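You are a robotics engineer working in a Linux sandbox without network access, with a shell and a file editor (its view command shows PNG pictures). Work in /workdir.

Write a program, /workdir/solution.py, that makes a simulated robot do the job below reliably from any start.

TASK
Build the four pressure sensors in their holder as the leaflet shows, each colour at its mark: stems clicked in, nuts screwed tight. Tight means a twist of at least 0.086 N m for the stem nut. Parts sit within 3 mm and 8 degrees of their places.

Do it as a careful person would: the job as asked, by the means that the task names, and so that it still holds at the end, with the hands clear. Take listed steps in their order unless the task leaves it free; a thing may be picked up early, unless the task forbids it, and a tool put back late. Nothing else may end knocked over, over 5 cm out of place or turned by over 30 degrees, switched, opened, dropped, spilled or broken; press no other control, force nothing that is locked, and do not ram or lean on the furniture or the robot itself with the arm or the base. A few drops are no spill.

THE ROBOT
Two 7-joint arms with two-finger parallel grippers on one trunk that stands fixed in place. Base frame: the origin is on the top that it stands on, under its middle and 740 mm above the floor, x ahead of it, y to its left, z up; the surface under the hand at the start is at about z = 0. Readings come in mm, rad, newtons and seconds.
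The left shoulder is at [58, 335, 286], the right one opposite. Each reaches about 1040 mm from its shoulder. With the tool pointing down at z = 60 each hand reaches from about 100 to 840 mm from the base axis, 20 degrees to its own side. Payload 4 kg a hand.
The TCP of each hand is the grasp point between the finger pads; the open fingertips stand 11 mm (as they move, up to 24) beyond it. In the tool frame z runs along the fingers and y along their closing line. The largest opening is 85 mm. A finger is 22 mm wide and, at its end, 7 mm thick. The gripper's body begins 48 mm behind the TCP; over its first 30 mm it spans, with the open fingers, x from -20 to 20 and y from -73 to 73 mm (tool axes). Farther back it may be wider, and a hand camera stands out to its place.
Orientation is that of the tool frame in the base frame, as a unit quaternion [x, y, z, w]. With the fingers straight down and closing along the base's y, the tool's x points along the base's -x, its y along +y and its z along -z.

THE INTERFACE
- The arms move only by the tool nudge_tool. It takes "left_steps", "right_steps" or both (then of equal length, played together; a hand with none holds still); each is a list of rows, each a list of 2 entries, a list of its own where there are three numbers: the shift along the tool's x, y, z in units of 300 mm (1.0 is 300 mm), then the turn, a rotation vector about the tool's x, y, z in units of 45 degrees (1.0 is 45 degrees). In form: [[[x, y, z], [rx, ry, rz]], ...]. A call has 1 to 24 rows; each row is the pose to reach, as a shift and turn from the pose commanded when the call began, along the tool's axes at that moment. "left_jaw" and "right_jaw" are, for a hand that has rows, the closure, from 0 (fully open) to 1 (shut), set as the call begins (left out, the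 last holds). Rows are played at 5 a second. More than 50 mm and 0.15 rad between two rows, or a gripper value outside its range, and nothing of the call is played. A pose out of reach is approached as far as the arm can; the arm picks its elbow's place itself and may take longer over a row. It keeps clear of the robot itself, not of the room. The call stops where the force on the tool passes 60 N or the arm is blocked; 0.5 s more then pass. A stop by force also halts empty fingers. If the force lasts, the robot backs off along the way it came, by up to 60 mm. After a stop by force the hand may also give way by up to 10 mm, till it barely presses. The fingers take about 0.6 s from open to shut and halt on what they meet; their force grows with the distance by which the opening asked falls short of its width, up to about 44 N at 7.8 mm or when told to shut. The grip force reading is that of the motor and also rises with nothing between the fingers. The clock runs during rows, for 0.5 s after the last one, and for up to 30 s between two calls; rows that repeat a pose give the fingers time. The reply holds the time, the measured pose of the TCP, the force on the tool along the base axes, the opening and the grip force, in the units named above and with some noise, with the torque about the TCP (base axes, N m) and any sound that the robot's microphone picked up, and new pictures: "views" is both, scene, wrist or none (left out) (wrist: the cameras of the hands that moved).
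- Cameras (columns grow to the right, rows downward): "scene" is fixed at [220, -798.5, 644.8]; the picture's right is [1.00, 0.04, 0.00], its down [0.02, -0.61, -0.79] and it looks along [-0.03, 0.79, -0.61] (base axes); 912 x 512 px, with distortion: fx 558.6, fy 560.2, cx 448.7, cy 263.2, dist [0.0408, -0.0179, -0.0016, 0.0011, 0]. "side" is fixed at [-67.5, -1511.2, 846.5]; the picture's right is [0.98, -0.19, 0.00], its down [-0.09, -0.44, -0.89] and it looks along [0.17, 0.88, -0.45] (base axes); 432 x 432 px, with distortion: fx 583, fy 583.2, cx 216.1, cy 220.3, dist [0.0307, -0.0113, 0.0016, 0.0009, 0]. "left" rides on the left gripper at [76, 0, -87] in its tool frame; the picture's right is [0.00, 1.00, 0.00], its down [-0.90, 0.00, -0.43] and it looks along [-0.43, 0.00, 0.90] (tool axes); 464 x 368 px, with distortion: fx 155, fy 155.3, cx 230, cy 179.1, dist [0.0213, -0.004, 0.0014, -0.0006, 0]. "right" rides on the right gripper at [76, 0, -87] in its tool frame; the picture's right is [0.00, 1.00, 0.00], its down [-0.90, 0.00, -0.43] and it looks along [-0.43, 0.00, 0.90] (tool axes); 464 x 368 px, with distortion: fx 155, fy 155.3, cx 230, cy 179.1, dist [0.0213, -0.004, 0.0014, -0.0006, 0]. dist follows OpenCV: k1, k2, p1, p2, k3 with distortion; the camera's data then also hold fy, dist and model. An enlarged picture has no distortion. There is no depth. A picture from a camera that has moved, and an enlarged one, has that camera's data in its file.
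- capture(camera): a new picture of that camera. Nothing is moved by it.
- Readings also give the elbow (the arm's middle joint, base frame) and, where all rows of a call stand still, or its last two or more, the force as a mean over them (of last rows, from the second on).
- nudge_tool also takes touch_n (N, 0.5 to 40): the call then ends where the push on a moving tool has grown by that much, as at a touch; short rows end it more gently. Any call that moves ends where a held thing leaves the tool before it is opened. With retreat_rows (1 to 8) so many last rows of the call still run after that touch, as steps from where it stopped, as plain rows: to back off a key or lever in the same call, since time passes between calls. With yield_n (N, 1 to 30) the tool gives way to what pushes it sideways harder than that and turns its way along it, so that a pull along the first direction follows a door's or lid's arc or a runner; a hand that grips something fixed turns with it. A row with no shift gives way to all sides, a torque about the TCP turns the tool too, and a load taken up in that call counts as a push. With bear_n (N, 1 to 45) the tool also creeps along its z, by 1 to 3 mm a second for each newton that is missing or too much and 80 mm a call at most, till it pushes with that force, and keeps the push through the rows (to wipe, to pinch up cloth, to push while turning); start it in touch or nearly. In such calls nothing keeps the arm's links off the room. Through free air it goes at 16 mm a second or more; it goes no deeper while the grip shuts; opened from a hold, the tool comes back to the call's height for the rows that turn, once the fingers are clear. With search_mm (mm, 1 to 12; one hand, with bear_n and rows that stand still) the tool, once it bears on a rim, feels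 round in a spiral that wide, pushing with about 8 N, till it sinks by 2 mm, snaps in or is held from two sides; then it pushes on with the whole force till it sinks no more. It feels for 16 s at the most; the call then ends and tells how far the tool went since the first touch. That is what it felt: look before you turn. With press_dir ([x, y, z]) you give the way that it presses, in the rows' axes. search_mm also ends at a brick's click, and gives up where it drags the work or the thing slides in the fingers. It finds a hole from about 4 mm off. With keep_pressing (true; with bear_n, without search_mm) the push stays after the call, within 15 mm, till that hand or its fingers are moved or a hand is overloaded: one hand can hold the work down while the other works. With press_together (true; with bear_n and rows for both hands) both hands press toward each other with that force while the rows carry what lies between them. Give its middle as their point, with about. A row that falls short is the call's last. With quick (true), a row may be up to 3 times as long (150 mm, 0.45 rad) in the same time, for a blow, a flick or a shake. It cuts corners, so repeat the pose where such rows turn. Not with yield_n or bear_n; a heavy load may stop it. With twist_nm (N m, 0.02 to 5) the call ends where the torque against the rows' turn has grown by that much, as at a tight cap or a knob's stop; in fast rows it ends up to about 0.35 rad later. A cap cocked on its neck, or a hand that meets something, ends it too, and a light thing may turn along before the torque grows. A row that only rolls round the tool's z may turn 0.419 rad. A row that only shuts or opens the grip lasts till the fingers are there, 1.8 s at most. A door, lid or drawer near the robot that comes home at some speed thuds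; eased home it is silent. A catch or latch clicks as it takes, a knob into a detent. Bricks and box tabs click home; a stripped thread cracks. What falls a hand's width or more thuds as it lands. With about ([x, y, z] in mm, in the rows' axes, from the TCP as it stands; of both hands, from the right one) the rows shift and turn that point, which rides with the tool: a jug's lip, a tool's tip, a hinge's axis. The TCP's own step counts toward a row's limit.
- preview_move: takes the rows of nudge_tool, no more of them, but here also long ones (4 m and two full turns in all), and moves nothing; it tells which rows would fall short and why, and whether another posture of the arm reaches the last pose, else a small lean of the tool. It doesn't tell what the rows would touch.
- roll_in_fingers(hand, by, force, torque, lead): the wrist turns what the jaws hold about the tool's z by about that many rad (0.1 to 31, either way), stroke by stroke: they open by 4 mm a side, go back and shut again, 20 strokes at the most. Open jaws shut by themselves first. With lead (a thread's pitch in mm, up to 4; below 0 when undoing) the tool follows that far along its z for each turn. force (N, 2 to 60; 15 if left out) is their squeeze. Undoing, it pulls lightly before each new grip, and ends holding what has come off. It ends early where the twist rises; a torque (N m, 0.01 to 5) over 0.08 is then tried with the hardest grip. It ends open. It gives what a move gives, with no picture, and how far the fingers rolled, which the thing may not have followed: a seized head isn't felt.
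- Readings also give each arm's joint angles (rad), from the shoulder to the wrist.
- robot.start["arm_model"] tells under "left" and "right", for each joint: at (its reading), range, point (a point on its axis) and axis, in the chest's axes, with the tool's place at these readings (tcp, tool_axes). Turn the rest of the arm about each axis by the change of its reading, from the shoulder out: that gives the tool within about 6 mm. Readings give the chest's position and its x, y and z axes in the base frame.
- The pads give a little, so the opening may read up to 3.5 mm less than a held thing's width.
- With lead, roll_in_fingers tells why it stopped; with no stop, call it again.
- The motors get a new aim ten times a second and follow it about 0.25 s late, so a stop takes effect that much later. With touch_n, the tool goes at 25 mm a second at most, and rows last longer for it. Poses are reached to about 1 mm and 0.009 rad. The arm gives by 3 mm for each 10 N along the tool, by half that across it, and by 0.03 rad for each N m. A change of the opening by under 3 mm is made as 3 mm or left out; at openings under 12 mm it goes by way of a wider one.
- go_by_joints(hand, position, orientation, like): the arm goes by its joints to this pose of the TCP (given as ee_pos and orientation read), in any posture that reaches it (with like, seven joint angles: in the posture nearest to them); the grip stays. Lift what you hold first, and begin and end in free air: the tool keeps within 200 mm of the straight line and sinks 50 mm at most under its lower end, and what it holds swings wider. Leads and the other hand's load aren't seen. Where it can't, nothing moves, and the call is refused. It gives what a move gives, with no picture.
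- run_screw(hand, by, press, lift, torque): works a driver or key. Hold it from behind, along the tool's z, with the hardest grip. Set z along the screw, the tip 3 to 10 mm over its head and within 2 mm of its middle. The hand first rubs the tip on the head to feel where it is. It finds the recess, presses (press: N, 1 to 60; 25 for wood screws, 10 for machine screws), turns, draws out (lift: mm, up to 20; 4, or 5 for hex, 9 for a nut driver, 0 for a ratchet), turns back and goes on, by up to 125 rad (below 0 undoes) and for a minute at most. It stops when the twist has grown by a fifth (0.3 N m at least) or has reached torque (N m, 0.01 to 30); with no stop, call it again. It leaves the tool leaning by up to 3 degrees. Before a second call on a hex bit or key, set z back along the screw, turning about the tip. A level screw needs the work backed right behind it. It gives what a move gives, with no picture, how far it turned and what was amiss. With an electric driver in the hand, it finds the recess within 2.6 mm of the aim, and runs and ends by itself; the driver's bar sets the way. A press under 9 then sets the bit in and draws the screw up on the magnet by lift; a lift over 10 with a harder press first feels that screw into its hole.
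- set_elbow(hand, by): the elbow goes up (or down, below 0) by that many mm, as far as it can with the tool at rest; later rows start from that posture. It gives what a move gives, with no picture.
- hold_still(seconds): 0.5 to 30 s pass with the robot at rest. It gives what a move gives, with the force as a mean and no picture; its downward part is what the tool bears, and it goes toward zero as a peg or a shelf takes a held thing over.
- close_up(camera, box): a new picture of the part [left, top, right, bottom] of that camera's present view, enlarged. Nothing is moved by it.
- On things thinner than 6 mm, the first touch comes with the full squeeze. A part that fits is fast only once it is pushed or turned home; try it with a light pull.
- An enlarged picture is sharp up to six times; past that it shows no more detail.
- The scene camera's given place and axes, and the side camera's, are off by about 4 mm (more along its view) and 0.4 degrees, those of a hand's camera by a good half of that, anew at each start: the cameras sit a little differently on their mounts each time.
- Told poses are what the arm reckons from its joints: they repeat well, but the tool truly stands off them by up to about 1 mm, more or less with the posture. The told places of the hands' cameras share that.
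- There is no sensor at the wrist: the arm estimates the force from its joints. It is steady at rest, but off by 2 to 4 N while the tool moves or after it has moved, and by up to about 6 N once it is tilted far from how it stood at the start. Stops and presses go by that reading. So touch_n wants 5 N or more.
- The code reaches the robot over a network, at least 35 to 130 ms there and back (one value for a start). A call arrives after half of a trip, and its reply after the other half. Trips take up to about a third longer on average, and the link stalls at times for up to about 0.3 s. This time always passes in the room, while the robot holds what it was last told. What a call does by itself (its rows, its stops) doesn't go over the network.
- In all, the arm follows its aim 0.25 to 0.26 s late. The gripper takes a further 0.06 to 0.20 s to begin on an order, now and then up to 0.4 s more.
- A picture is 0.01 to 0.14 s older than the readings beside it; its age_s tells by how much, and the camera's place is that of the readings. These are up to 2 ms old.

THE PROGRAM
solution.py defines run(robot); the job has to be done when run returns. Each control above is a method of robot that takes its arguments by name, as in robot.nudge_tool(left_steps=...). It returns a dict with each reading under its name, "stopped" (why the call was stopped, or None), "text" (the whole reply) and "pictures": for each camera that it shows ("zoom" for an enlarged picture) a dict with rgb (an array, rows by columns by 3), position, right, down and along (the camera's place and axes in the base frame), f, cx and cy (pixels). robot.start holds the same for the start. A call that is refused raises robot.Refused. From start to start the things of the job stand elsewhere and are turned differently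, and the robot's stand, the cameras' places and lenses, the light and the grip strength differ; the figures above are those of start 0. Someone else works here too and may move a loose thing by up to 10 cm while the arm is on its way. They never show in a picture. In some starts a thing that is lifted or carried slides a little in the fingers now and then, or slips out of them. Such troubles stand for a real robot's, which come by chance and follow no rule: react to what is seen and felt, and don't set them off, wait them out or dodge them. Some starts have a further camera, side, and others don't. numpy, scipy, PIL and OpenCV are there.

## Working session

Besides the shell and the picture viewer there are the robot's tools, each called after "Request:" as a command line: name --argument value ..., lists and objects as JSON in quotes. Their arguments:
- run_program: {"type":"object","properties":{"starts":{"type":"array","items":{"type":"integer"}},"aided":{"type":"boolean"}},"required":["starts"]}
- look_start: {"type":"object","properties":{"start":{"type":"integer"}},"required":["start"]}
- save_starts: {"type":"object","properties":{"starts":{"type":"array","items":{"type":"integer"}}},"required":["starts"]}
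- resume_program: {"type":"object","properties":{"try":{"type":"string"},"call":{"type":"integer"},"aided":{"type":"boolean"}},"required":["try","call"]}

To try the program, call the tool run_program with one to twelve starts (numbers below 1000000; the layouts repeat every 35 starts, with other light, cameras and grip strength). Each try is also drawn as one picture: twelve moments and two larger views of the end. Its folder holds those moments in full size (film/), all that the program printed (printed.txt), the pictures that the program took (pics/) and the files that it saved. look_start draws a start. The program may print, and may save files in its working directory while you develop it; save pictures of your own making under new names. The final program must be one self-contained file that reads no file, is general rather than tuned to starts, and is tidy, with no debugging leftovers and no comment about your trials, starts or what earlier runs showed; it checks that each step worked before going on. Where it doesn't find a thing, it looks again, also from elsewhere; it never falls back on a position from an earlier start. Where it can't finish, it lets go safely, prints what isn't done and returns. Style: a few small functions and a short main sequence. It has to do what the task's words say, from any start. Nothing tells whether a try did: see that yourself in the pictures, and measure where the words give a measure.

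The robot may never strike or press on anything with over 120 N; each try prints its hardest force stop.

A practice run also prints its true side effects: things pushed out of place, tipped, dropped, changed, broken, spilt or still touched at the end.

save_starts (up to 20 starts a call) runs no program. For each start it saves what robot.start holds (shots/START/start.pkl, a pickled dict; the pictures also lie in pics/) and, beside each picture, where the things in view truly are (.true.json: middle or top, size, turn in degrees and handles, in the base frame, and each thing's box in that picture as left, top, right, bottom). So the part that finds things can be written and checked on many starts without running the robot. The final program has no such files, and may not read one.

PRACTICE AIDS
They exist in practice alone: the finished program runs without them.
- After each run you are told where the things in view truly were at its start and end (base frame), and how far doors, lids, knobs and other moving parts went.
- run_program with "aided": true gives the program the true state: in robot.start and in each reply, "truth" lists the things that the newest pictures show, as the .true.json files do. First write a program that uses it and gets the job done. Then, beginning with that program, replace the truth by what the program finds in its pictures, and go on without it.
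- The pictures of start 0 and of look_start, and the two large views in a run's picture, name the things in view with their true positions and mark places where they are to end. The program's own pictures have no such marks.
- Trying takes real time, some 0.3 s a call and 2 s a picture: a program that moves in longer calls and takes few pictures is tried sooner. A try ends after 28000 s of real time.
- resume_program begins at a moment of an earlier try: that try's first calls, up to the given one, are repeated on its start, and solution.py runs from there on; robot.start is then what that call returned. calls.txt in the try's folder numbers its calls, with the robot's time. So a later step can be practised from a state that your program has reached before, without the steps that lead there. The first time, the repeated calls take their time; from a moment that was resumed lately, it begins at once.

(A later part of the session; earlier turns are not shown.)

```bash
cd /workdir && ls && wc -l src/* && cat src/a_geom.py
```

```text
ba.py
colstat.py
data.py
dev
devlib.py
ed.py
exp.py
fake.py
lg
lib.py
meas.py
mk
montage.py
mos.py
old
padfit.py
pics
plotlay.py
rl.py
runs
shots
showlog.py
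solution.py
src
start0
t_all.py
t_fix.py
t_plan.py
tab.py
tmp
  144 src/a_geom.py
  214 src/b_shapes.py
  160 src/c_vision.py
  169 src/d_scene.py
  222 src/e_robot.py
  328 src/f_job.py
 1237 total
"""Builds four pressure sensors in their holder: sensors, stems, grommets, nuts. Lengths in mm, angles in rad."""
from contextlib import suppress
from dataclasses import dataclass, replace
from functools import lru_cache
from itertools import cycle, islice, pairwise, permutations, product

import cv2
import numpy as np
from numpy.linalg import inv, norm
from scipy.spatial import ConvexHull
from scipy.spatial.transform import Rotation as Rot

X, Y, UP = np.eye(3)
DEG = np.pi / 180


# ---------------------------------------------------------------- geometry

def unit(v):
    v = np.asarray(v, float)
    return v / np.maximum(norm(v, axis=-1, keepdims=True), 1e-9)


def wrap(angle, period=2 * np.pi):
    return (angle + period / 2) % period - period / 2


def turn(axis, angle):
    """Rotation matrix about a unit axis; a stack of them for an array of angles."""
    k = np.cross(np.eye(3), axis)
    angle = np.asarray(angle, float)[..., None, None]
    return np.eye(3) + np.sin(angle) * k + (1 - np.cos(angle)) * (k @ k)


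def frame(rotation=np.eye(3), origin=(0, 0, 0)):
    rotation, origin = np.asarray(rotation, float), np.asarray(origin, float)
    out = np.zeros(np.broadcast_shapes(rotation.shape[:-2], origin.shape[:-1]) + (4, 4))
    out[..., :3, :3], out[..., :3, 3], out[..., 3, 3] = rotation, origin, 1
    return out


def carried(pose, points):
    """Points given in a frame (or a stack of frames), in the frame's parent."""
    return points @ np.swapaxes(pose[..., :3, :3], -1, -2) + pose[..., None, :3, 3]


def local(pose, points):
    return (points - pose[:3, 3]) @ pose[:3, :3]


def shifted(pose, shift):
    return frame(origin=shift) @ pose


def grid(*axes):
    return np.stack(np.meshgrid(*axes, indexing="ij"), -1).reshape(-1, len(axes)).astype(float)


def span(low, high, step):
    return np.linspace(low, high, int(np.ceil(abs(high - low) / step - 1e-6)) + 1)


def raised(pose, height):
    return shifted(pose, height * UP)


def spins(count):
    return frame(turn(UP, np.arange(count) * 2 * np.pi / count))


def angle_between(first, second):
    return np.arccos(np.clip((np.sum(first[..., :3, :3] * second[..., :3, :3], (-1, -2)) - 1) / 2, -1, 1))


def gap_between(first, second):
    return norm(first[..., :3, 3] - second[..., :3, 3], axis=-1)


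def strides(first, second, stride):
    """How many rows it takes to get from one pose to another."""
    return np.maximum(gap_between(first, second) / stride, angle_between(first, second) / 0.13)


def line(first, last, stride=25):
    """The rows of a straight move."""
    shares = np.linspace(0, 1, int(strides(first, last, stride)) + 2)[1:, None]
    swing = Rot.from_matrix(first[:3, :3].T @ last[:3, :3]).as_rotvec()
    return frame(first[:3, :3] @ Rot.from_rotvec(shares * swing).as_matrix(), first[:3, 3] + shares * (last - first)[:3, 3])


def cheapest(costs, penalty):
    """The least total of cost and penalty, and its index; penalties are worked out only as far as needed."""
    totals, known = np.array(costs, float), set()
    while np.isfinite(totals).any():
        index = np.unravel_index(totals.argmin(), totals.shape)
        if index in known:
            return totals[index], index
        known.add(index)
        totals[index] += penalty(*index)
    return np.inf, (None,) * totals.ndim


class Linkage:
    """An arm with its elbow on top. A posture holds its heading, shoulder, elbow and three wrist angles."""

    COMFORT = np.array([[-1.8, 0.38, 0.6, -1.7, 0.4, -2.5], [1.8, 1.5, 2.35, 1.7, 1.7, 2.5]])
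    LEEWAY = np.array([[0.8, 0.22, 0.3, 0.8, 0.28, 0.4], [0.8, 0.5, 0.13, 0.8, 0.25, 0.4]])

    def __init__(self, model, chest):
        joints = carried(chest, np.array([*model["point"][1::2], model["tcp"]]))
        self.shoulder, (self.upper, self.fore, self.hand) = joints[0], norm(np.diff(joints, axis=0), axis=1)
        self.roll_sign = -np.sign(model["axis"][0][2])

    def wrists(self, poses):
        return poses[..., :3, 3] - self.hand * poses[..., :3, 2]

    def postures(self, poses):
        x, y, z = np.moveaxis(self.wrists(poses) - self.shoulder, -1, 0)
        cosine = (x * x + y * y + z * z - self.upper ** 2 - self.fore ** 2) / (2 * self.upper * self.fore)
        heading, bend = np.arctan2(y, x), np.arccos(np.clip(cosine, -1, 1))
        lean = np.arctan2(np.hypot(x, y), z) - np.arctan2(self.fore * np.sin(bend), self.upper + self.fore * np.cos(bend))
        hand = turn(Y, -lean - bend) @ turn(UP, -heading) @ poses[..., :3, :3] @ turn(UP, np.pi)
        return np.stack([heading, lean, bend, np.arctan2(hand[..., 1, 2], hand[..., 0, 2]),
                         np.arccos(np.clip(hand[..., 2, 2], -1, 1)), np.arctan2(hand[..., 2, 1], -hand[..., 2, 0])], -1)

    def forward(self, postures):
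        """The elbows' places and the tool's poses."""
        heading, lean, bend, twist, flex, roll = np.moveaxis(postures, -1, 0)
        upper = turn(UP, heading) @ turn(Y, lean)
        fore = upper @ turn(Y, bend)
        hand = fore @ turn(UP, twist) @ turn(Y, flex) @ turn(UP, roll + np.pi)
        elbows = self.shoulder + self.upper * upper[..., 2]
        return elbows, frame(hand, elbows + self.fore * fore[..., 2] + self.hand * hand[..., 2])

    def strain(self, postures):
        """0 for a comfortable posture, 1 close to a joint's limit."""
        return np.maximum((self.COMFORT[0] - postures) / self.LEEWAY[0],
                          (postures - self.COMFORT[1]) / self.LEEWAY[1]).max(-1).clip(0)

    def spine(self, poses):
        """Points along the forearm and the outer half of the upper arm."""
        elbows, shares = self.forward(self.postures(poses))[0], np.linspace(0, 1, 6)[:, None, None]
        return np.vstack([elbows + shares * (self.wrists(poses) - elbows),
                          elbows + shares * (self.shoulder - elbows) / 2]).reshape(-1, 3)
```

```bash
cd /workdir && cat src/b_*.py
```

```text
# ---------------------------------------------------------------- shapes

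class Solid:
    """A convex piece of a thing; look names what sets it off from its background in a picture."""

    def __init__(self, *loops, look=None):
        self.corners, self.look = np.vstack(loops), look
        self.planes = np.unique(ConvexHull(self.corners).equations.round(5), axis=0).astype(np.float32)

    def distance(self, points):
        return (self.planes[:, :3] @ points.T + self.planes[:, 3:]).max(0)

    def hides(self, eye, points, slack):
        """Which lines of sight enter the solid more than slack before their points."""
        rates = self.planes[:, :3] @ unit(points - eye).T + 1e-9
        crossings = -(self.planes[:, :3] @ eye + self.planes[:, 3])[:, None] / rates
        enter, leave = np.where(rates < 0, crossings, 0).max(0), np.where(rates > 0, crossings, np.inf).min(0)
        return enter < np.minimum(leave, norm(points - eye, axis=1) - slack)

    def rim(self, eye):
        """The corners on the contour, anticlockwise as the eye sees them."""
        rays = self.corners - eye
        ahead = unit(rays.mean(0))
        aside = unit(np.cross(ahead, rays[0] + 0.1))
        flat = rays @ np.stack([aside, np.cross(aside, ahead)], 1) / (rays @ ahead)[:, None]
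        return self.corners[cv2.convexHull(np.float32(1000 * flat), returnPoints=False)[:, 0]]


def ring(radius, z, sides=18, x=0, y=0):
    angles = np.arange(sides) * 2 * np.pi / sides
    return np.stack([x + radius * np.cos(angles), y + radius * np.sin(angles), np.full(sides, z)], 1)


def oblong(length, width, z, x=0, y=0):
    return np.array([[x + a * length / 2, y + b * width / 2, z] for a, b in ((1, 1), (-1, 1), (-1, -1), (1, -1))])


def block(length, width, low, high, x=0, y=0, look=None):
    return Solid(oblong(length, width, low, x, y), oblong(length, width, high, x, y), look=look)


def lathed(*profile, sides=18, look=None):
    return Solid(*[ring(radius, z, sides) for radius, z in profile], look=look)


@dataclass(eq=False)
class Shape:
    name: str
    solids: list
    prints: tuple = ()      # flat figures on it, each with its look
    grain: float = 2.0      # spacing of the points that trace its outline
    sides: int = 1          # in how many turns about its z it looks the same
    rests: tuple = ()       # ways to lie on a level support, the most useful first
    holds: tuple = ()       # closing direction, middle, width, drawback and play across the pads of each way to grip it
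    seat: float = 0.0       # height of its foot when built in
    mouth: float = 0.0      # height of its foot where it begins to go in
    berth: float = 0.0      # room that the arms leave round it

    def __post_init__(self):
        self.corners = np.vstack([solid.corners for solid in self.solids])
        self.middle = (self.corners.min(0) + self.corners.max(0)) / 2
        self.radius = norm(self.corners - self.middle, axis=1).max()
        self.height = self.corners[:, 2].max()


@dataclass(eq=False)
class Thing:
    shape: Shape
    pose: np.ndarray = None
    colour: str = "dark"

    @property
    def middle(self):
        return carried(self.pose, self.shape.middle)[0]

    @property
    def corners(self):
        return carried(self.pose, self.shape.corners)

    def at(self, pose):
        return replace(self, pose=pose)

    def distance(self, points):
        inside = np.float32(local(self.pose, points))
        return np.min([solid.distance(inside) for solid in self.shape.solids], 0)


@dataclass(eq=False)
class Part(Thing):
    name: str = ""
    base: Thing = None          # what it is built on
    seat: np.ndarray = None     # its place on the base
    after: Thing = None         # the part that has to be in before it
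    placed: bool = False
    done: bool = False
    attempts: int = 0

    @property
    def goal(self):
        return self.base.pose @ self.seat


def hidden(eye, points, things):
    """Which of the points the things hide from the eye."""
    covered, rays = np.zeros(len(points), bool), unit(points - eye)
    for thing in things:
        offset = thing.middle - eye
        if thing.shape is not TABLE and (offset @ offset - (rays @ offset) ** 2 < thing.shape.radius ** 2).any():
            own_eye, own_points = local(thing.pose, eye), local(thing.pose, points)
            for solid in thing.shape.solids:
                covered |= solid.hides(own_eye, own_points, 1.5)
    return covered


def resting(middle, height, axis=X, degrees=0):
    """A pose with the point at that height of the shape's axis above the origin."""
    return frame(turn(axis, degrees * DEG), height * UP) @ frame(origin=-middle * UP)


COLOURS = ("red", "yellow", "green", "blue")
POCKETS = (-105, -35, 35, 105)
MARK_ROW = -49
BAR_HOLES = (-75, -25, 25, 75)
ROUND = 24
HEXAGON = 7.4 / np.cos(30 * DEG)
SLOPE = turn(X, 63 * DEG)

SENSOR = Shape(
    "sensor",
    [Solid(oblong(50, 20, 0), oblong(50, 20, 17), *[oblong(a, b, z) for a, b in ((56, 20), (50, 26)) for z in (3, 14)],
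           look="own")],
    prints=[(oblong(9.2, 18.4, 17, x), "plain") for x in (-18, 18)] + [(ring(4.8, 17), "dark")],
    grain=4, sides=2, seat=8, mouth=15,
    rests=[resting(8.5, 8.5), resting(8.5, 13, X, 90), resting(8.5, 8.5, X, 180), resting(8.5, 28, Y, 90)],
    holds=[(Y, (x, 0, z), 26, abs(x) / 20, 8) for x in (-14, 0, 14) for z in (6, 12)]
    + [(X, (0, 0, z), 56, 0.7, 8) for z in (6, 12)] + [(UP, (0, y, 8.5), 17, 1, 8) for y in (-4, 4)])
STEM = Shape(
    "stem",
    [lathed((3, 0), (4.45, 1.5), (4.45, 9), look="brass"), lathed((8, 9), (8, 12), look="own"),
     lathed((5, 12), (5, 39), (3.7, 41), look="own"), lathed((3.7, 41), (3.7, 54), look="own")],
    sides=ROUND, seat=16, mouth=25,
    rests=[resting(27, 6.4, Y, 96)],
    holds=[(Y, (0, 0, 33), 10, 0, 8), (Y, (0, 0, 25), 10, 0, 8), (Y, (0, 0, 48), 7.4, 2, 8), (Y, (0, 0, 10.5), 16, 2, 8)]
    + [(turn(Y, -6 * DEG) @ turn(X, skew * DEG) @ end, (0, 0, 27), width, 1.5 + abs(skew) / 10, 8 - abs(skew) / 5)
       for skew, width in ((0, 54.4), (11, 54.4), (-11, 54.4), (22, 53), (-22, 53)) for end in (UP, -UP)])
GROMMET = Shape(
    "grommet", [lathed((7.9, 0), (8.9, 1), (8.9, 8), (7.9, 9), look="dark")],
    prints=[(ring(5.7, 8.3), "dark"), (ring(5.7, 0.7)[::-1], "dark")],
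    sides=ROUND, seat=28, mouth=70,
    rests=[resting(4.5, 4.5), resting(4.5, 8.9, X, 90)],
    holds=[(Y, (0, 0, 6), 17.8, 0, 6)])
NUT = Shape(
    "nut", [lathed((9, 0), (9, 2), look="own"), lathed((HEXAGON, 2), (HEXAGON, 20), (7.6, 21), sides=6, look="own")],
    grain=1.5, sides=6, seat=37, mouth=70,
    rests=[resting(10.5, 10.5), resting(10.5, 8.3, X, 95), resting(10.5, 10.5, X, 180)],
    holds=[(Y, (0, 0, 12), 14.8, 0, 8), (Y, (0, 0, 17), 14.8, 0.5, 8), (X, (0, 0, 12), 2 * HEXAGON, 4, 6)])
HOLDER = Shape(
    "holder",
    [block(340, 106, 0, 8, y=-9), block(280, 72, 8, 15)]
    + [Solid(ring(5, 8, 6, x, y), ring(5, 11.5, 6, x, y)) for x in (-159, 159) for y in (34, -50)],
    prints=[(oblong(44, 20, 8.3, x, MARK_ROW), "vivid") for x in POCKETS], grain=4)
POCKET_RIMS = replace(HOLDER, prints=HOLDER.prints + [(oblong(27.2, 57, 15, x), "any") for x in POCKETS], grain=8)
MARK = Shape("mark", [block(44, 20, 0, 1)])
BAR = Shape("stem block", [block(200, 44, 0, 16, look="wood")],
            prints=[(ring(4.8, 16, x=x), "dark") for x in BAR_HOLES], grain=8, sides=2)
CARTON = Shape("carton", [block(150, 120, 0, 80, look="wood")], grain=15, sides=2, berth=12)
LEAFLET = Shape("leaflet", [Solid(oblong(420, 193, 0, y=96.5), oblong(420, 297, 0, y=148.5) @ SLOPE.T)],
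                prints=[(oblong(420, 297, 1, y=148.5) @ SLOPE.T, "light"), (oblong(135, 43, 1, 125, 66) @ SLOPE.T, "dark")],
                grain=25, berth=8)
TABLE = Shape("table", [block(4000, 4000, -50, 0)])
TRUNK = Shape("trunk", [lathed((51, 0), (51, 60)), block(180, 48, 76, 96, x=-20), Solid(ring(18, 96), ring(18, 950, x=-180))],
              berth=8)
COLUMN = Shape("column", [lathed((47, 0), (47, 335))], berth=8)
HAND = Shape("idle hand", [lathed((80, -360), (80, 25))], berth=25)
FIXTURES = [Thing(TABLE, frame()), Thing(TRUNK, frame())] + [Thing(COLUMN, frame(origin=(60, y, 0))) for y in (-330, 330)]


def fingertip(opening):
    """How far the fingertips stand beyond the TCP."""
    return np.sqrt(57.15 ** 2 - (opening / 2 - 6) ** 2) - 32.8


@lru_cache(None)
def gripper(opening):
    """The hand at that opening: the fingers as its camera sees them, and balls (centre, radius) that fill all of it."""
    half, tip = opening / 2, fingertip(opening)
    finger = [(11, half, half + 7, tip - 40, tip, 1), (9, half + 7, half + 14, tip - 40, tip - 7, 2),
              (11, half + 7, half + 20, tip - 40, tip - 20, 4), (20, half + 2, half + 28, tip - 62, tip - 33, 8),
              (20, half / 2 + 4, max(half + 32, 66), -90, tip - 58, 12)]
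    boxes = [((-x, min(side * a, side * b), back), (x, max(side * a, side * b), front), radius)
             for x, a, b, back, front, radius in finger for side in (-1, 1)] + [((-30, -38, -90), (30, 38, -48), 14)]
    fingers = Shape("hand", [Solid(grid(*zip(low, high))) for low, high, _ in boxes])
    boxes += [((-60, -18, -116), (103, 18, -74), 12), ((-40, -40, -140), (40, 40, -76), 20),
              ((20, -47, -175), (85, 47, -135), 14), ((-46, -46, -350), (46, 46, -120), 46)]
    balls = [grid(*[span(a + radius, b - radius, max(5, 1.3 * radius)) for a, b in zip(low, high)], [radius])
             for low, high, radius in boxes]
    return fingers, np.vstack(balls)


@lru_cache(None)
def grasps(shape):
    """The tool poses, in a part's frame, in which the pads can hold it, with the width and drawback of each."""
    found = []
    for (closing, middle, width, drawback, play), angle, aside, depth in product(
            shape.holds, span(0, 345, 15) * DEG, span(-1, 1, 0.5), (2.5, 4.5, 6.5)):
        ahead = turn(closing, angle) @ unit(np.cross(closing, np.eye(3)[abs(closing).argmin()]))
        tool = frame(np.stack([np.cross(closing, ahead), closing, ahead], 1), middle)
        tool = tool @ frame(origin=(aside * play, 0, depth - fingertip(width)))
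        corners = (local(tool, shape.corners)[:, None] + grid([-1, 1], [0], [-1, 1])).reshape(-1, 3)
        if Thing(gripper(width)[0], frame()).distance(corners).min() > -0.3:
            found.append((tool, width, drawback + 0.8 * aside ** 2 + 3 / depth))
    return [np.array(column) for column in zip(*found)]
```

```bash
cd /workdir && cat src/c_*.py
```

```text
# ---------------------------------------------------------------- pictures

HUES = {"red": (-3, 22), "yellow": (-83, 14), "green": (-148, 22), "blue": (125, 32), "wood": (-55, 13),
        "brass": (-72, 22)}


class View:
    """An undistorted picture with its camera's pose; screens are the things known to stand in it."""

    def __init__(self, picture, correction=np.eye(4), screens=()):
        axes = Rot.from_matrix(np.stack([picture[name] for name in ("right", "down", "along")], 1)).as_matrix()
        self.pose = frame(axes, picture["position"]) @ correction
        self.f, self.centre = picture["f"], np.array([picture["cx"], picture["cy"]]) - 0.33
        self.rgb, self.screens, self.layers = np.float32(picture["rgb"]), list(screens), {}

    @property
    def eye(self):
        return self.pose[:3, 3]

    def pixels(self, points):
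        inside = local(self.pose, points)
        return np.float32(inside[..., :2] * (self.f / np.maximum(inside[..., 2:], 1e-3)) + self.centre)

    def shows(self, points, margin=0):
        pixels = self.pixels(points)
        return ((pixels >= margin) & (pixels <= np.array(self.rgb.shape[1::-1]) - 1 - margin)).all(-1)

    def sample(self, image, points):
        """The image at a table of points; nan outside the picture."""
        return cv2.remap(image, self.pixels(points), None, cv2.INTER_LINEAR, borderValue=(np.nan,) * 3)

    def layer(self, look):
        """How much each pixel has that look; a clear edge is a step of 1."""
        if not self.layers:
            smooth = cv2.GaussianBlur(self.rgb, (0, 0), 0.7)
            tints = (smooth[::4, ::4] + 1).reshape(-1, 3)
            tints /= tints.mean(1, keepdims=True)
            cast = np.median(tints[np.ptp(tints, axis=1) <= max(0.3, np.ptp(tints, axis=1).min())], 0)
            burnt = np.clip((smooth[..., 1:2] - 225) / 25, 0, 1)
            red, green, blue = cv2.split(np.log(smooth / (cast + burnt * (1 - cast)) + 8))
            strength, self.hue = cv2.cartToPolar(red - green, blue - green, angleInDegrees=True)
            light = 3 * np.log(cv2.transform(smooth, np.full((1, 3), 1 / 3)) + 8)
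            self.layers = {"vivid": np.clip((strength - 0.15) / 0.3, 0, 1), "light": light, "dark": -light}
            self.layers["plain"] = 1 - self.layers["vivid"]
        if look not in self.layers:
            hue, width = HUES[look]
            self.layers[look] = self.layers["vivid"] * np.clip((width - abs(wrap(self.hue - hue, 360))) / 6 + 0.5, 0, 1)
        return self.layers[look]

    def contrast(self, look, points, outward):
        if look == "any":
            return abs(self.contrast("light", points, outward))
        layer = self.layer(look)
        return np.clip(self.sample(layer, points - outward) - self.sample(layer, points + outward), -1, 1)

    def outline(self, thing, others=()):
        """A thing's edges, look by look: points on them, the outward directions there, and which are in sight."""
        eye, solids, edges = local(thing.pose, self.eye), thing.shape.solids, {}
        loops = [(solid.rim(eye), solid.look, solid) for solid in solids if solid.look]
        loops += [(loop, look, None) for loop, look in thing.shape.prints if np.linalg.det(eye - loop[:3]) > 0]
        for loop, look, owner in loops:
            sides = np.roll(loop, -1, 0) - loop
            lengths = np.r_[0, np.cumsum(norm(np.cross(sides, unit(eye - loop)), axis=1) + 1e-6)]
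            places = np.interp(np.arange(0.5, lengths[-1] / thing.shape.grain) * thing.shape.grain, lengths,
                               np.arange(len(lengths)))
            index = places.astype(int) % len(loop)
            points = loop[index] + (places % 1)[:, None] * sides[index]
            outward = unit(np.cross(sides[index], eye - points))
            bare = np.ones(len(points), bool)
            for solid in solids:
                if owner and solid.look and solid is not owner:
                    bare &= ~solid.hides(eye, points + 0.7 * outward, -np.inf)
            edges.setdefault(thing.colour if look == "own" else look, []).append(np.hstack([points, outward])[bare])
        for look, found in edges.items():
            found = np.vstack(found)
            points, outward = carried(thing.pose, found[:, :3]), found[:, 3:] @ thing.pose[:3, :3].T
            seen = ~self.hidden(np.vstack([points + outward, points - outward]), others).reshape(2, -1).any(0)
            if len(points):
                yield look, points, outward, seen

    def hidden(self, points, others=()):
        return hidden(self.eye, points, [*self.screens, *others])

    def edge(self, look, points, outward, reach):
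        """How far outward of each point the picture shows that edge, how clearly, and a pixel's size there."""
        pixel = np.median(local(self.pose, points)[:, 2]) / self.f
        steps = np.linspace(-1, 1, 21) * max(reach, 2 * pixel)
        near = max(0.8 * pixel, steps[1] - steps[0]) * outward
        line = points + steps[:, None, None] * outward
        slope = norm(self.sample(self.rgb, line + near) - self.sample(self.rgb, line - near), axis=2)
        strength = np.nan_to_num(slope / (slope + 40) * np.clip(2 * self.contrast(look, line, 2.5 * near), 0, 1))
        peak = strength.max(0)
        weights = np.maximum(strength - 0.75 * peak, 0) + 1e-9
        return steps @ weights / weights.sum(0), np.clip(peak / 0.15 - 0.3, 0, 1), pixel


def search(views, thing, poses, shifts, probe, others=()):
    """Of the poses, each moved by each of the shifts, the one whose outline shows best, and its score (1 at most)."""
    best = -1.0, None
    for pose in poses:
        edges = [(view.contrast(look, points + shifts[:, None], probe * outward), seen)
                 for view in views for look, points, outward, seen in view.outline(thing.at(pose), others)]
        if edges:
            contrasts, seen = map(np.hstack, zip(*edges))
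            pictured = np.isfinite(contrasts)
            count = 0.65 * pictured[:, seen].sum(1) + 0.35 * np.maximum(pictured.sum(1), len(seen) / len(views))
            scores = np.nansum(contrasts[:, seen], 1) / count
            if scores.max() > best[0]:
                best = scores.max(), shifted(pose, shifts[scores.argmax()])
    return best


def likeness(views, thing, others=(), probe=1.2):
    return search(views, thing, [thing.pose], np.zeros((1, 3)), probe, others)[0]


def freedom(slide, swing, axes=np.eye(3)):
    """How far a thing may be off along (mm) and about (degrees) the given axes."""
    return np.kron(np.eye(2), axes) * np.r_[slide, np.multiply(swing, DEG)]


def fit(views, thing, spread, others=(), reaches=(3, 2, 1, 1)):
    """The thing, slid and turned until its outline lies on the edges in the pictures."""
    used = np.zeros(6)
    for reach in reaches:
        rows, middle = [np.zeros((0, 9))], thing.middle
        for view in views:
            for look, points, outward, seen in view.outline(thing, others):
                gaps, clear, pixel = view.edge(look, points, outward, reach)
                rates = np.hstack([outward, np.cross(points - middle, outward)]) @ spread
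                rows.append(np.c_[rates, gaps, clear * seen, np.full(len(gaps), 0.15 + 0.5 * abs(pixel))])
        rows, step = np.vstack(rows), np.zeros(6)
        rates, (gaps, clear, noise) = rows[:, :6], rows[:, 6:].T
        for tolerance in (1, 0.5, 0.25, 0.1):
            weights = clear / noise ** 2 / (1 + ((gaps - rates @ step) / (noise + tolerance * reach)) ** 2) ** 2
            step = np.linalg.solve((rates.T * weights) @ rates + np.eye(6), rates.T @ (weights * gaps) - used)
        used += step
        move = spread @ step
        thing = thing.at(frame(Rot.from_rotvec(move[3:]).as_matrix(), middle + move[:3]) @ shifted(thing.pose, -middle))
    return thing


def pad_faces(opening):
    """The light side faces of both fingers, which the hand's camera sees."""
    end = fingertip(opening) - 4.52
    faces = [oblong(34.07, 5.1, 11, 34.07 / 2 - end, side * (opening / 2 + 4.13)) @ turn(Y, 90 * DEG).T for side in (-1, 1)]
    return Shape("pads", [Solid(*faces, np.zeros((1, 3)))], prints=[(face, "light") for face in faces], grain=1.2)


def calibrate(views, tool, opening):
    """What has to be added to the told pose of a hand's camera for the fingers to show where they are."""
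    pads = Thing(pad_faces(opening), tool)
    for view in views:
        view.screens.clear()
    for shifts in grid(*[span(-9, 9, 0.8)] * 3), grid([0], [0], span(-5, 5, 0.2)):
        pose = search(views, pads, [pads.pose], shifts @ tool[:3, :3].T, 0.6)[1]
        pads = fit(views, pads.at(frame(tool[:3, :3], pose[:3, 3])), freedom([3] * 3, [0.3] * 3), reaches=(0.8, 0.5, 0.3))
    return inv(views[0].pose) @ tool @ inv(pads.pose) @ views[0].pose
```

```bash
cd /workdir && cat src/d_*.py src/e_*.py
```

```text
# ---------------------------------------------------------------- finding things

LEVEL = freedom([10, 10, 0], [0, 0, 10])
EVERYWHERE = ((-60, 1200), (-780, 780))


def patches(views, look, known, area=EVERYWHERE, height=8, step=3):
    """Connected groups of places at that height that have the look and are not covered by a known thing."""
    axes = [span(*limits, step) for limits in area]
    cells = grid(*axes, [height]).reshape(len(axes[0]), -1, 3)
    marked = np.zeros(cells.shape[:2], bool)
    for view in views:
        layer = view.layer(look)
        if look == "dark":
            width = int(30 * view.f / view.eye[2]) | 1
            layer = cv2.morphologyEx(layer, cv2.MORPH_TOPHAT, np.ones((width, width))) / 4
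        found = view.sample(layer, cells) > 0.5
        found[found] = (unit(view.eye - cells[found])[:, 2] > 0.6) & ~view.hidden(cells[found], known)
        marked |= found
    for thing in known:
        marked[marked] = thing.distance(cells[marked]) > 4
    marked = cv2.morphologyEx(np.uint8(marked), cv2.MORPH_CLOSE, np.ones((3, 3)))
    count, labels = cv2.connectedComponents(marked)
    stout = cv2.erode(marked, np.ones((2, 2))) > 0
    return [cells[labels == label] for label in np.unique(labels[stout])]


def best_views(views, points):
    """The views that show any of the points from the camera place that looks on them most steeply."""
    points = np.reshape(points, (-1, 3))
    showing = [view for view in views if view.shows(points).any()]

    def merit(view):
        alike = [other for other in showing if norm(other.eye - view.eye) < 85]
        shown = np.any([other.shows(points, 12) for other in alike], 0) & ~view.hidden(points)
        return unit(view.eye - points.mean(0))[2] + shown.mean(), alike

    return max(map(merit, showing), key=lambda pair: pair[0], default=(0, []))[1]


def support(things, places):
    """The height of the holder, block or sensor that is well under each place."""
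    heights = np.arange(0.5, 26)
    columns = (places[:, None] * [1, 1, 0] + grid([-3, 3], [-3, 3], heights)).reshape(-1, 3)
    filled = np.zeros(len(columns), bool)
    for thing in things:
        if thing.shape in (HOLDER, BAR, SENSOR):
            filled |= thing.distance(columns) < 0
    return (filled.reshape(len(places), 4, -1) * (heights + 0.5)).max(2).min(1)


def turnings(shape, rest, step):
    period = 2 * np.pi / (shape.sides if abs(rest[2, 2]) > 0.99 else 1)
    return frame(turn(UP, span(0, period, step)[:-1])) @ rest


def sockets(things):
    """The poses in which a stem can stand."""
    holes = {BAR: [(x, 0, 7) for x in BAR_HOLES], SENSOR: [(0, 0, 8)]}
    return [thing.pose @ frame(origin=hole) for thing in things for hole in holes.get(thing.shape, [])]


def match_patch(views, part, rest, cells, others):
    """The score and pose of the part, resting in that way, that best explains a patch."""
    size = np.ptp(carried(rest, part.shape.corners)[:, :2], axis=0).max()
    views, place = best_views(views, cells), cells.mean(0) * [1, 1, 0]
    near = [other for other in others if other.distance(place[None])[0] < 60 + other.shape.height]
    matches = [search(views, part, [pose], grid(*[span(-6, 6, 2)] * 2, [0]), 3, near) for pose in sockets(near)
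               if part.shape is STEM and norm(pose[:2, 3] - place[:2]) < 35]
    if views and norm(np.ptp(cells, axis=0)) > 0.45 * size:
        floor, rays = support(near, cells), views[0].eye - cells
        rise = floor + carried(rest, part.shape.middle)[0, 2] - cells[:, 2]
        spots = np.c_[(cells + rays * (rise / rays[:, 2])[:, None])[:, :2], floor]
        place[2] = floor.max()
        matches.append(search(views, part, shifted(turnings(part.shape, rest, 9 / size), place), spots - place, 3, near))
    score, pose = best_of(matches, 0.3)
    if pose is None:
        return 0.0, None
    part = fit(views, part.at(pose), LEVEL, near, reaches=(3, 2))
    return (score + likeness(views, part, near, 1.5)) / 2 - 0.1 * (rest is not part.shape.rests[0]), part.pose


def best_of(matches, least=0.0):
    return max([(least, None), *matches], key=lambda match: match[0])


def track(views, thing, others, reach=5):
    """Corrects the pose of a thing that stands about where it was thought to; gives how well it shows there."""
    score, pose = search(views, thing, [thing.pose], grid(*[span(-reach, reach, 1)] * 2, [0]), 1.5, others)
    if score > 0.25:
        thing.pose = fit(views, thing.at(pose), freedom([3, 3, 0], [0, 0, 50 / thing.shape.radius]), others, (2, 1, 1)).pose
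    return score


def settle(views, part, others):
    """The pose of a part seen from two places: level on its support, unless the views show that it is not."""
    level = fit(views, part, LEVEL, others)
    spread = freedom([5] * 3, [10, 10, 10 * (part.shape.sides < ROUND)], level.pose[:3, :3])
    free = fit(views, level, spread, others, (4, 3, 2, 1, 1))
    gain = likeness(views, free, others, 0.7) - likeness(views, level, others, 0.7)
    return free.pose if gain > 0.03 and norm(free.corners[:, 2] - level.corners[:, 2], np.inf) > 4 else level.pose


def track_held(view, part, tool):
    """The pose of a part between the pads, where it may have slid."""
    axes, middle = tool[:3, :3], part.middle
    poses = frame(turn(axes[:, 1], span(-24, 24, 4) * DEG), middle) @ shifted(part.pose, -middle)
    pose = search([view], part, poses, grid(span(-10, 10, 1), [0], span(-10, 14, 1)) @ axes.T, 1)[1]
    stayed = fit([view], part, freedom([1, 0.3, 1], [0.5, 1.5, 0.5], axes), reaches=(2, 1, 1))
    slid = fit([view], part.at(pose), freedom([4, 0.3, 4], [0.5, 5, 0.5], axes), reaches=(2, 1, 1))
    return slid.pose if likeness([view], slid, probe=0.8) > likeness([view], stayed, probe=0.8) + 0.15 else stayed.pose


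def find_part(views, part, others, decoys=(), area=EVERYWHERE):
    """The score and pose of the best match of a part within an area."""
    alike = [other for other in (*others, *decoys) if other.shape.berth
             or (other.shape not in (TABLE, HOLDER, MARK) if part.shape is GROMMET else other.colour == part.colour)]
    groups, matches = [cells for cells in patches(views, part.colour, alike, area) if len(cells) < 600], []
    for rest in part.shape.rests:
        if best_of(matches)[0] < 0.7:
            matches += [match_patch(views, part, rest, cells, others) for cells in groups]
    return best_of(matches)


def find_holder(views):
    """The holder, by its row of four marks."""
    marks = [cells.mean(0) for colour in COLOURS for cells in patches(views, colour, []) if 30 < len(cells) < 400]
    matches = []
    for first, last in permutations(marks, 2):
        place, yaw = (first + last) / 2, np.arctan2(*(last - first)[1::-1])
        if abs(norm(last - first) - np.ptp(POCKETS)) < 25 and min(norm(mark - place) for mark in marks) < 45:
            poses = frame(turn(UP, yaw + span(-6, 6, 1.5) * DEG), place) @ frame(origin=[0, -MARK_ROW, -8])
            shifts = grid(*[span(-14, 14, 2)] * 2, [0])
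            matches.append(search(best_views(views, [first, place, last]), Thing(POCKET_RIMS), poses, shifts, 2))
    pose = best_of(matches, 0.4)[1]
    return None if pose is None else fit(best_views(views, pose[:3, 3]), Thing(HOLDER, pose), LEVEL).pose


def find_marks(views, holder):
    """The colours of the holder's marks, in the order of its pockets."""
    def amount(colour, x):
        spots = carried(holder.pose, grid([x - 16, x + 16], span(-6, 6, 3) + MARK_ROW, [8.3]))
        return sum(np.nansum(view.sample(view.layer(colour), spots[None])) for view in views)

    amounts = {(colour, x): amount(colour, x) for colour in COLOURS for x in POCKETS}
    return max(permutations(COLOURS), key=lambda colours: sum(map(amounts.get, zip(colours, POCKETS))))


def find_leaflet(views, holder):
    """The leaflet, which stands behind the holder and faces it."""
    leaflet = Thing(LEAFLET)
    poses = holder.pose @ frame(turn(UP, span(-40, 40, 3) * DEG), [0, 170, 0])
    shifts = grid(span(-360, 360, 10), span(-160, 160, 10), [0]) @ holder.pose[:3, :3].T
    return fit(views, leaflet.at(search(views, leaflet, poses, shifts, 9)[1]), 3 * LEVEL, reaches=(10, 6, 4)).pose


def find_wooden(views, shape, known):
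    """The stem block or the carton, if it shows."""
    matches, step = [], shape.grain / 2
    for cells in patches(views, "wood", known, height=shape.height, step=step):
        place = cells.mean(0) * [1, 1, 0]
        if len(cells) * step ** 2 > 3000:
            poses, shifts = shifted(turnings(shape, frame(), 2 * step / shape.radius), place), cells * [1, 1, 0] - place
            matches.append(search(best_views(views, cells), Thing(shape), poses, shifts, step, known))
    pose = best_of(matches, 0.4)[1]
    return None if pose is None else fit(best_views(views, carried(pose, shape.corners)), Thing(shape, pose), LEVEL,
                                         known, reaches=(2 * step, step, step / 2)).pose


# ---------------------------------------------------------------- the robot

DOWN = frame(np.diag([-1, 1, -1]))
ROWS = 24
TOUCH = 6       # N
SPREAD = 11     # by how much the fingers open to let go


class Trouble(Exception):
    """A step did not work."""


class NoWay(Trouble):
    """A step could not be planned."""


class Arm:
    def __init__(self, cell, side):
        start = cell.robot.start
        self.cell, self.side = cell, side
        self.links = Linkage(start["arm_model"][side], frame(np.transpose(start["chest axes"]), start["chest position"]))
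        self.lens = View(cell.robot.capture(camera=side)["pictures"][side])
        self.lens.pose = inv(self.pose) @ self.lens.pose
        self.correction, self.aim = frame(), self.pose
        self.parking = frame(turn(UP, np.pi), self.links.shoulder + [470, 0, 80]) @ DOWN
        self.part = self.hold = None    # the part in the fingers, and its pose in the tool frame
        self.shunned = []               # poses that have not worked

    @property
    def pose(self):
        readings = self.cell.readings
        return frame(Rot.from_quat(readings[f"{self.side}_orientation"]).as_matrix(), readings[f"{self.side}_ee_pos"])

    @property
    def opening(self):
        return self.cell.readings[f"{self.side}_opening"]

    def call(self, control, aim=None, **arguments):
        """Uses a control that moves the arm; gives why it stopped early, if it did."""
        self.cell.readings = reply = getattr(self.cell.robot, control)(**arguments)
        self.cell.snapped |= "snap" in reply["text"].partition("heard")[2]
        self.aim = self.pose if aim is None or reply["stopped"] or "out of reach" in reply["text"] else aim
        if self.part:
            self.part.pose = self.pose @ self.hold
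            if self.opening < 5 or "left the" in (reply["stopped"] or ""):
                self.part = None
                raise Trouble("it slipped out of the fingers")
        return reply["stopped"]

    def steps(self, poses):
        """Poses as the controls take them, with the turns counted on past half a turn."""
        rows = inv(self.aim) @ poses
        turns = Rot.from_matrix(rows[:, :3, :3]).as_rotvec()
        for last, this in zip(turns, turns[1:]):
            this -= 2 * np.pi * unit(this) * (norm(this - last) > np.pi)
        return {f"{self.side}_steps": np.stack([rows[:, :3, 3] / 300, turns / (45 * DEG)], 1).tolist()}

    def follow(self, poses, **options):
        for first in range(0, len(poses), ROWS):
            rows = poses[first:first + ROWS]
            stopped = self.call("nudge_tool", rows[-1], **self.steps(rows), **options)
            if stopped or gap_between(self.aim, rows[-1]) > 5:
                return stopped or "out of reach"

    def move(self, *poses):
        """Goes straight from pose to pose and comes to rest."""
        stopped = self.follow(np.vstack([line(*leg, 45) for leg in pairwise([self.aim, *poses, *poses[-1:] * 2])]))
        if stopped:
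            raise Trouble(f"the {self.side} arm fell short ({stopped})")

    def lower(self, pose, force=TOUCH):
        """Goes gently towards the pose until the hand meets that force; gives how far it is left above it."""
        self.follow([*line(self.aim, pose, 1.9), pose], touch_n=force)
        return self.pose[2, 3] - pose[2, 3]

    def grip(self, opening):
        self.follow([self.aim] * 3, **{f"{self.side}_jaw": float(np.clip(1 - opening / 85, 0, 1))})

    def release(self):
        self.part = None
        self.grip(self.opening + SPREAD)

    def roll(self, angle, advance, **options):
        shares = np.linspace(0, 1, int(abs(angle) / 0.39) + 2)[1:]
        return self.follow(self.aim @ frame(turn(UP, angle * shares), advance * np.outer(shares, UP)), **options)

    def close_up(self, box):
        picture = self.cell.robot.close_up(camera=self.side, box=[int(edge) for edge in box])["pictures"]["zoom"]
        return View(picture, self.correction, [Thing(gripper(round(self.opening))[0], self.pose)])

    def picture(self, points, border):
        """A close-up of the points and of that much round them."""
        pixels = self.lens.pixels(local(self.pose, points)[:, None] + border * np.array([X, -X, Y, -Y])).reshape(-1, 2)
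        size = np.array(self.lens.rgb.shape[1::-1])
        half = size / 2 * np.clip((np.ptp(pixels, axis=0) / size).max(), 1 / 6, 1)
        middle = np.clip((pixels.min(0) + pixels.max(0)) / 2, half, size - half)
        return self.close_up([*(middle - half), *(middle + half)])

    def clearance(self, poses, opening, things, load=None, berth=0):
        """The least room, up to 20 mm, between the things and the arm in any of the poses."""
        balls = gripper(round(opening))[1]
        if load:
            filling = grid(*[span(axis.min(), axis.max(), 8) for axis in load.shape.corners.T])
            balls = np.vstack([balls, np.c_[carried(self.hold, filling), np.zeros(len(filling))]])
        poses = poses.reshape(-1, 4, 4)
        spine = self.links.spine(poses)
        centres = np.vstack([*carried(poses, balls[:, :3]), spine])
        radii, room = np.r_[np.tile(balls[:, 3], len(poses)), np.full(len(spine), 55)], 20
        for thing in *things, *[Thing(HAND, arm.parking) for arm in self.cell.arms if arm is not self]:
            near = np.flatnonzero(centres[:, 2] - radii < thing.middle[2] + thing.shape.radius + 20 + room)
            near = near[norm(centres[near] - thing.middle, axis=1) - radii[near] < thing.shape.radius + room]
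            if len(near):
                room = min(room, (thing.distance(centres[near]) - 1.15 * radii[near]).min() - max(berth, thing.shape.berth))
        return room

    def crowding(self, poses, opening, things):
        """A penalty for poses that come close to things; room underneath counts little."""
        if self.clearance(poses, opening, things) < 0.6:
            return np.inf
        return max(8 / self.clearance(raised(poses, 6), opening, things) - 1, 0)

    def effort(self, poses):
        """What speaks against each pose, things apart; infinite if the arm can't take it."""
        strain = self.links.strain(self.links.postures(poses))
        tilt, slant = np.arccos(np.clip(-poses[..., 2, 2], -1, 1)), abs(poses[..., 2, 1])
        cost = 3 * strain ** 2 + 1.5 * tilt ** 2 + 3 * slant + self.cell.outside(self.links.wrists(poses)) / 150
        for pose in self.shunned:
            cost = cost + 3 * np.exp(-(gap_between(poses, pose) / 60) ** 2 - (angle_between(poses, pose) / 0.5) ** 2)
        return np.where((strain < 1) & (tilt < 68 * DEG) & (poses[..., 2, :] @ [103, 0, -74, 1] > 15), cost, np.inf)

    def posture_at(self, pose):
        """The posture at a pose near the present one, with the roll counted on from the joint's reading."""
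        posture, roll = self.links.postures(pose), self.links.roll_sign * self.cell.readings[f"{self.side}_joint angles"][-1]
        posture[-1] = roll + wrap(posture[-1] - roll)
        return posture

    def way_to(self, poses):
        return abs(self.links.postures(poses) - self.posture_at(self.pose)) @ [0.3, 0.3, 0.3, 0.1, 0.1, 0.1]

    def crossing(self, first, last, straight):
        """The rows between two poses on which the joints turn evenly, with the TCP on an arc or kept straight."""
        ends, count = np.array([self.posture_at(first), self.links.postures(last)]), 20
        for _ in range(2):
            shares = np.linspace(0, 1, count + 1)[:, None]
            poses, kept = self.links.forward(ends[0] + shares * (ends[1] - ends[0]))[1], slice(0 if straight else 2, 3)
            poses[:, kept, 3] = first[kept, 3] + shares * (last - first)[kept, 3]
            count = int(count * strides(poses[1:], poses[:-1], 42).max()) + 1
        return poses

    def routes(self, goal):
        """Ways up, across and down to the goal that are clear of all things, the lowest first."""
        things = self.cell.others(self.part)
        for height in sorted({max(height, min(self.aim[2, 3], goal[2, 3])) for height in (70, 110, 150, 220, 300, 380)}):
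            first, last = [raised(pose, max(height - pose[2, 3], 0)) for pose in (self.aim, goal)]
            for straight, bearable in (True, 0.3), (False, 1.2), (True, 1.2):
                across = self.crossing(first, last, straight)
                strain = self.links.strain(self.links.postures(across))
                if (strain.max() < max(bearable, min(strain[[0, -1]].max() + 0.1, 1.2), strain[0] * bearable)
                        and self.clearance(across, self.opening, things, self.part, 8) > 0):
                    yield np.array([*line(self.aim, first), *across[1:-1], last, *line(last, goal)])
                    break

    def can_follow(self, poses):
        return "fall short" not in self.cell.robot.preview_move(**self.steps(poses))["text"]

    def raise_elbow(self):
        if norm(self.links.forward(self.links.postures(self.pose))[0] - self.cell.readings[f"{self.side}_elbow"]) > 50:
            self.call("set_elbow", hand=self.side, by=300)

    def travel(self, goal, *later):
        """Goes to the goal, if there is a way to it and on through the later poses."""
        for route in islice(self.routes(goal), 3):
            samples = route[np.unique(np.linspace(0, len(route) - 1, ROWS - len(later)).round().astype(int))]
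            if self.can_follow([*samples, *later]):
                self.move(*route)
                self.raise_elbow()
                return True
        return False

    def park(self):
        return gap_between(self.pose, self.parking) < 15 or self.travel(self.parking)


class Cell:
    """The robot and what is known of the things round it."""

    def __init__(self, robot):
        self.robot, self.readings, self.snapped = robot, robot.start, False
        self.arms = [Arm(self, side) for side in ("left", "right")]
        self.holder, self.leaflet, self.bar, self.carton = map(Thing, (HOLDER, LEAFLET, BAR, CARTON))
        self.marks, self.parts = [], []
        self.decoys = []                            # matches from afar that a close look has not borne out
        self.swings = cycle((1, -1, 0.5, -0.5))     # turns of the camera for each further survey

    def others(self, *apart):
        things = [*FIXTURES, self.holder, self.leaflet, self.bar, self.carton, *self.marks, *self.parts]
        return [thing for thing in things if thing.pose is not None and thing not in apart]

    def outside(self, points):
        """How far the points lie outside the area that the known things span."""
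        hull = ConvexHull(np.vstack([thing.corners[:, :2] for thing in self.others() if thing.shape is not TABLE]))
        return (points[..., :2] @ hull.equations[:, :2].T + hull.equations[:, 2]).max(-1).clip(0)

    def best(self, options, costs, penalty):
        """Each option is a series of tool poses. Gives the least total cost, with its arm's and its option's index."""
        efforts = [arm.effort(options).max(1) + arm.way_to(options[:, 0]) + (np.inf if other.part else 0)
                   for arm, other in permutations(self.arms)]
        return cheapest(np.add(costs, efforts), lambda side, index: penalty(self.arms[side], index))

    def go_to_best(self, options, costs, penalty, limit=np.inf):
        """Takes an arm to the start of the best option that it can get to; gives the arm and the option's index."""
        penalty = lru_cache(None)(penalty)
        for _ in range(12):
            total, (side, index) = self.best(options, costs, penalty)
            if total >= limit:
                break
            if self.arms[1 - side].park() and self.arms[side].travel(*options[index]):
                return self.arms[side], index
            self.arms[side].shunned.append(options[index, 0])
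        raise NoWay("no hand can get there")
```

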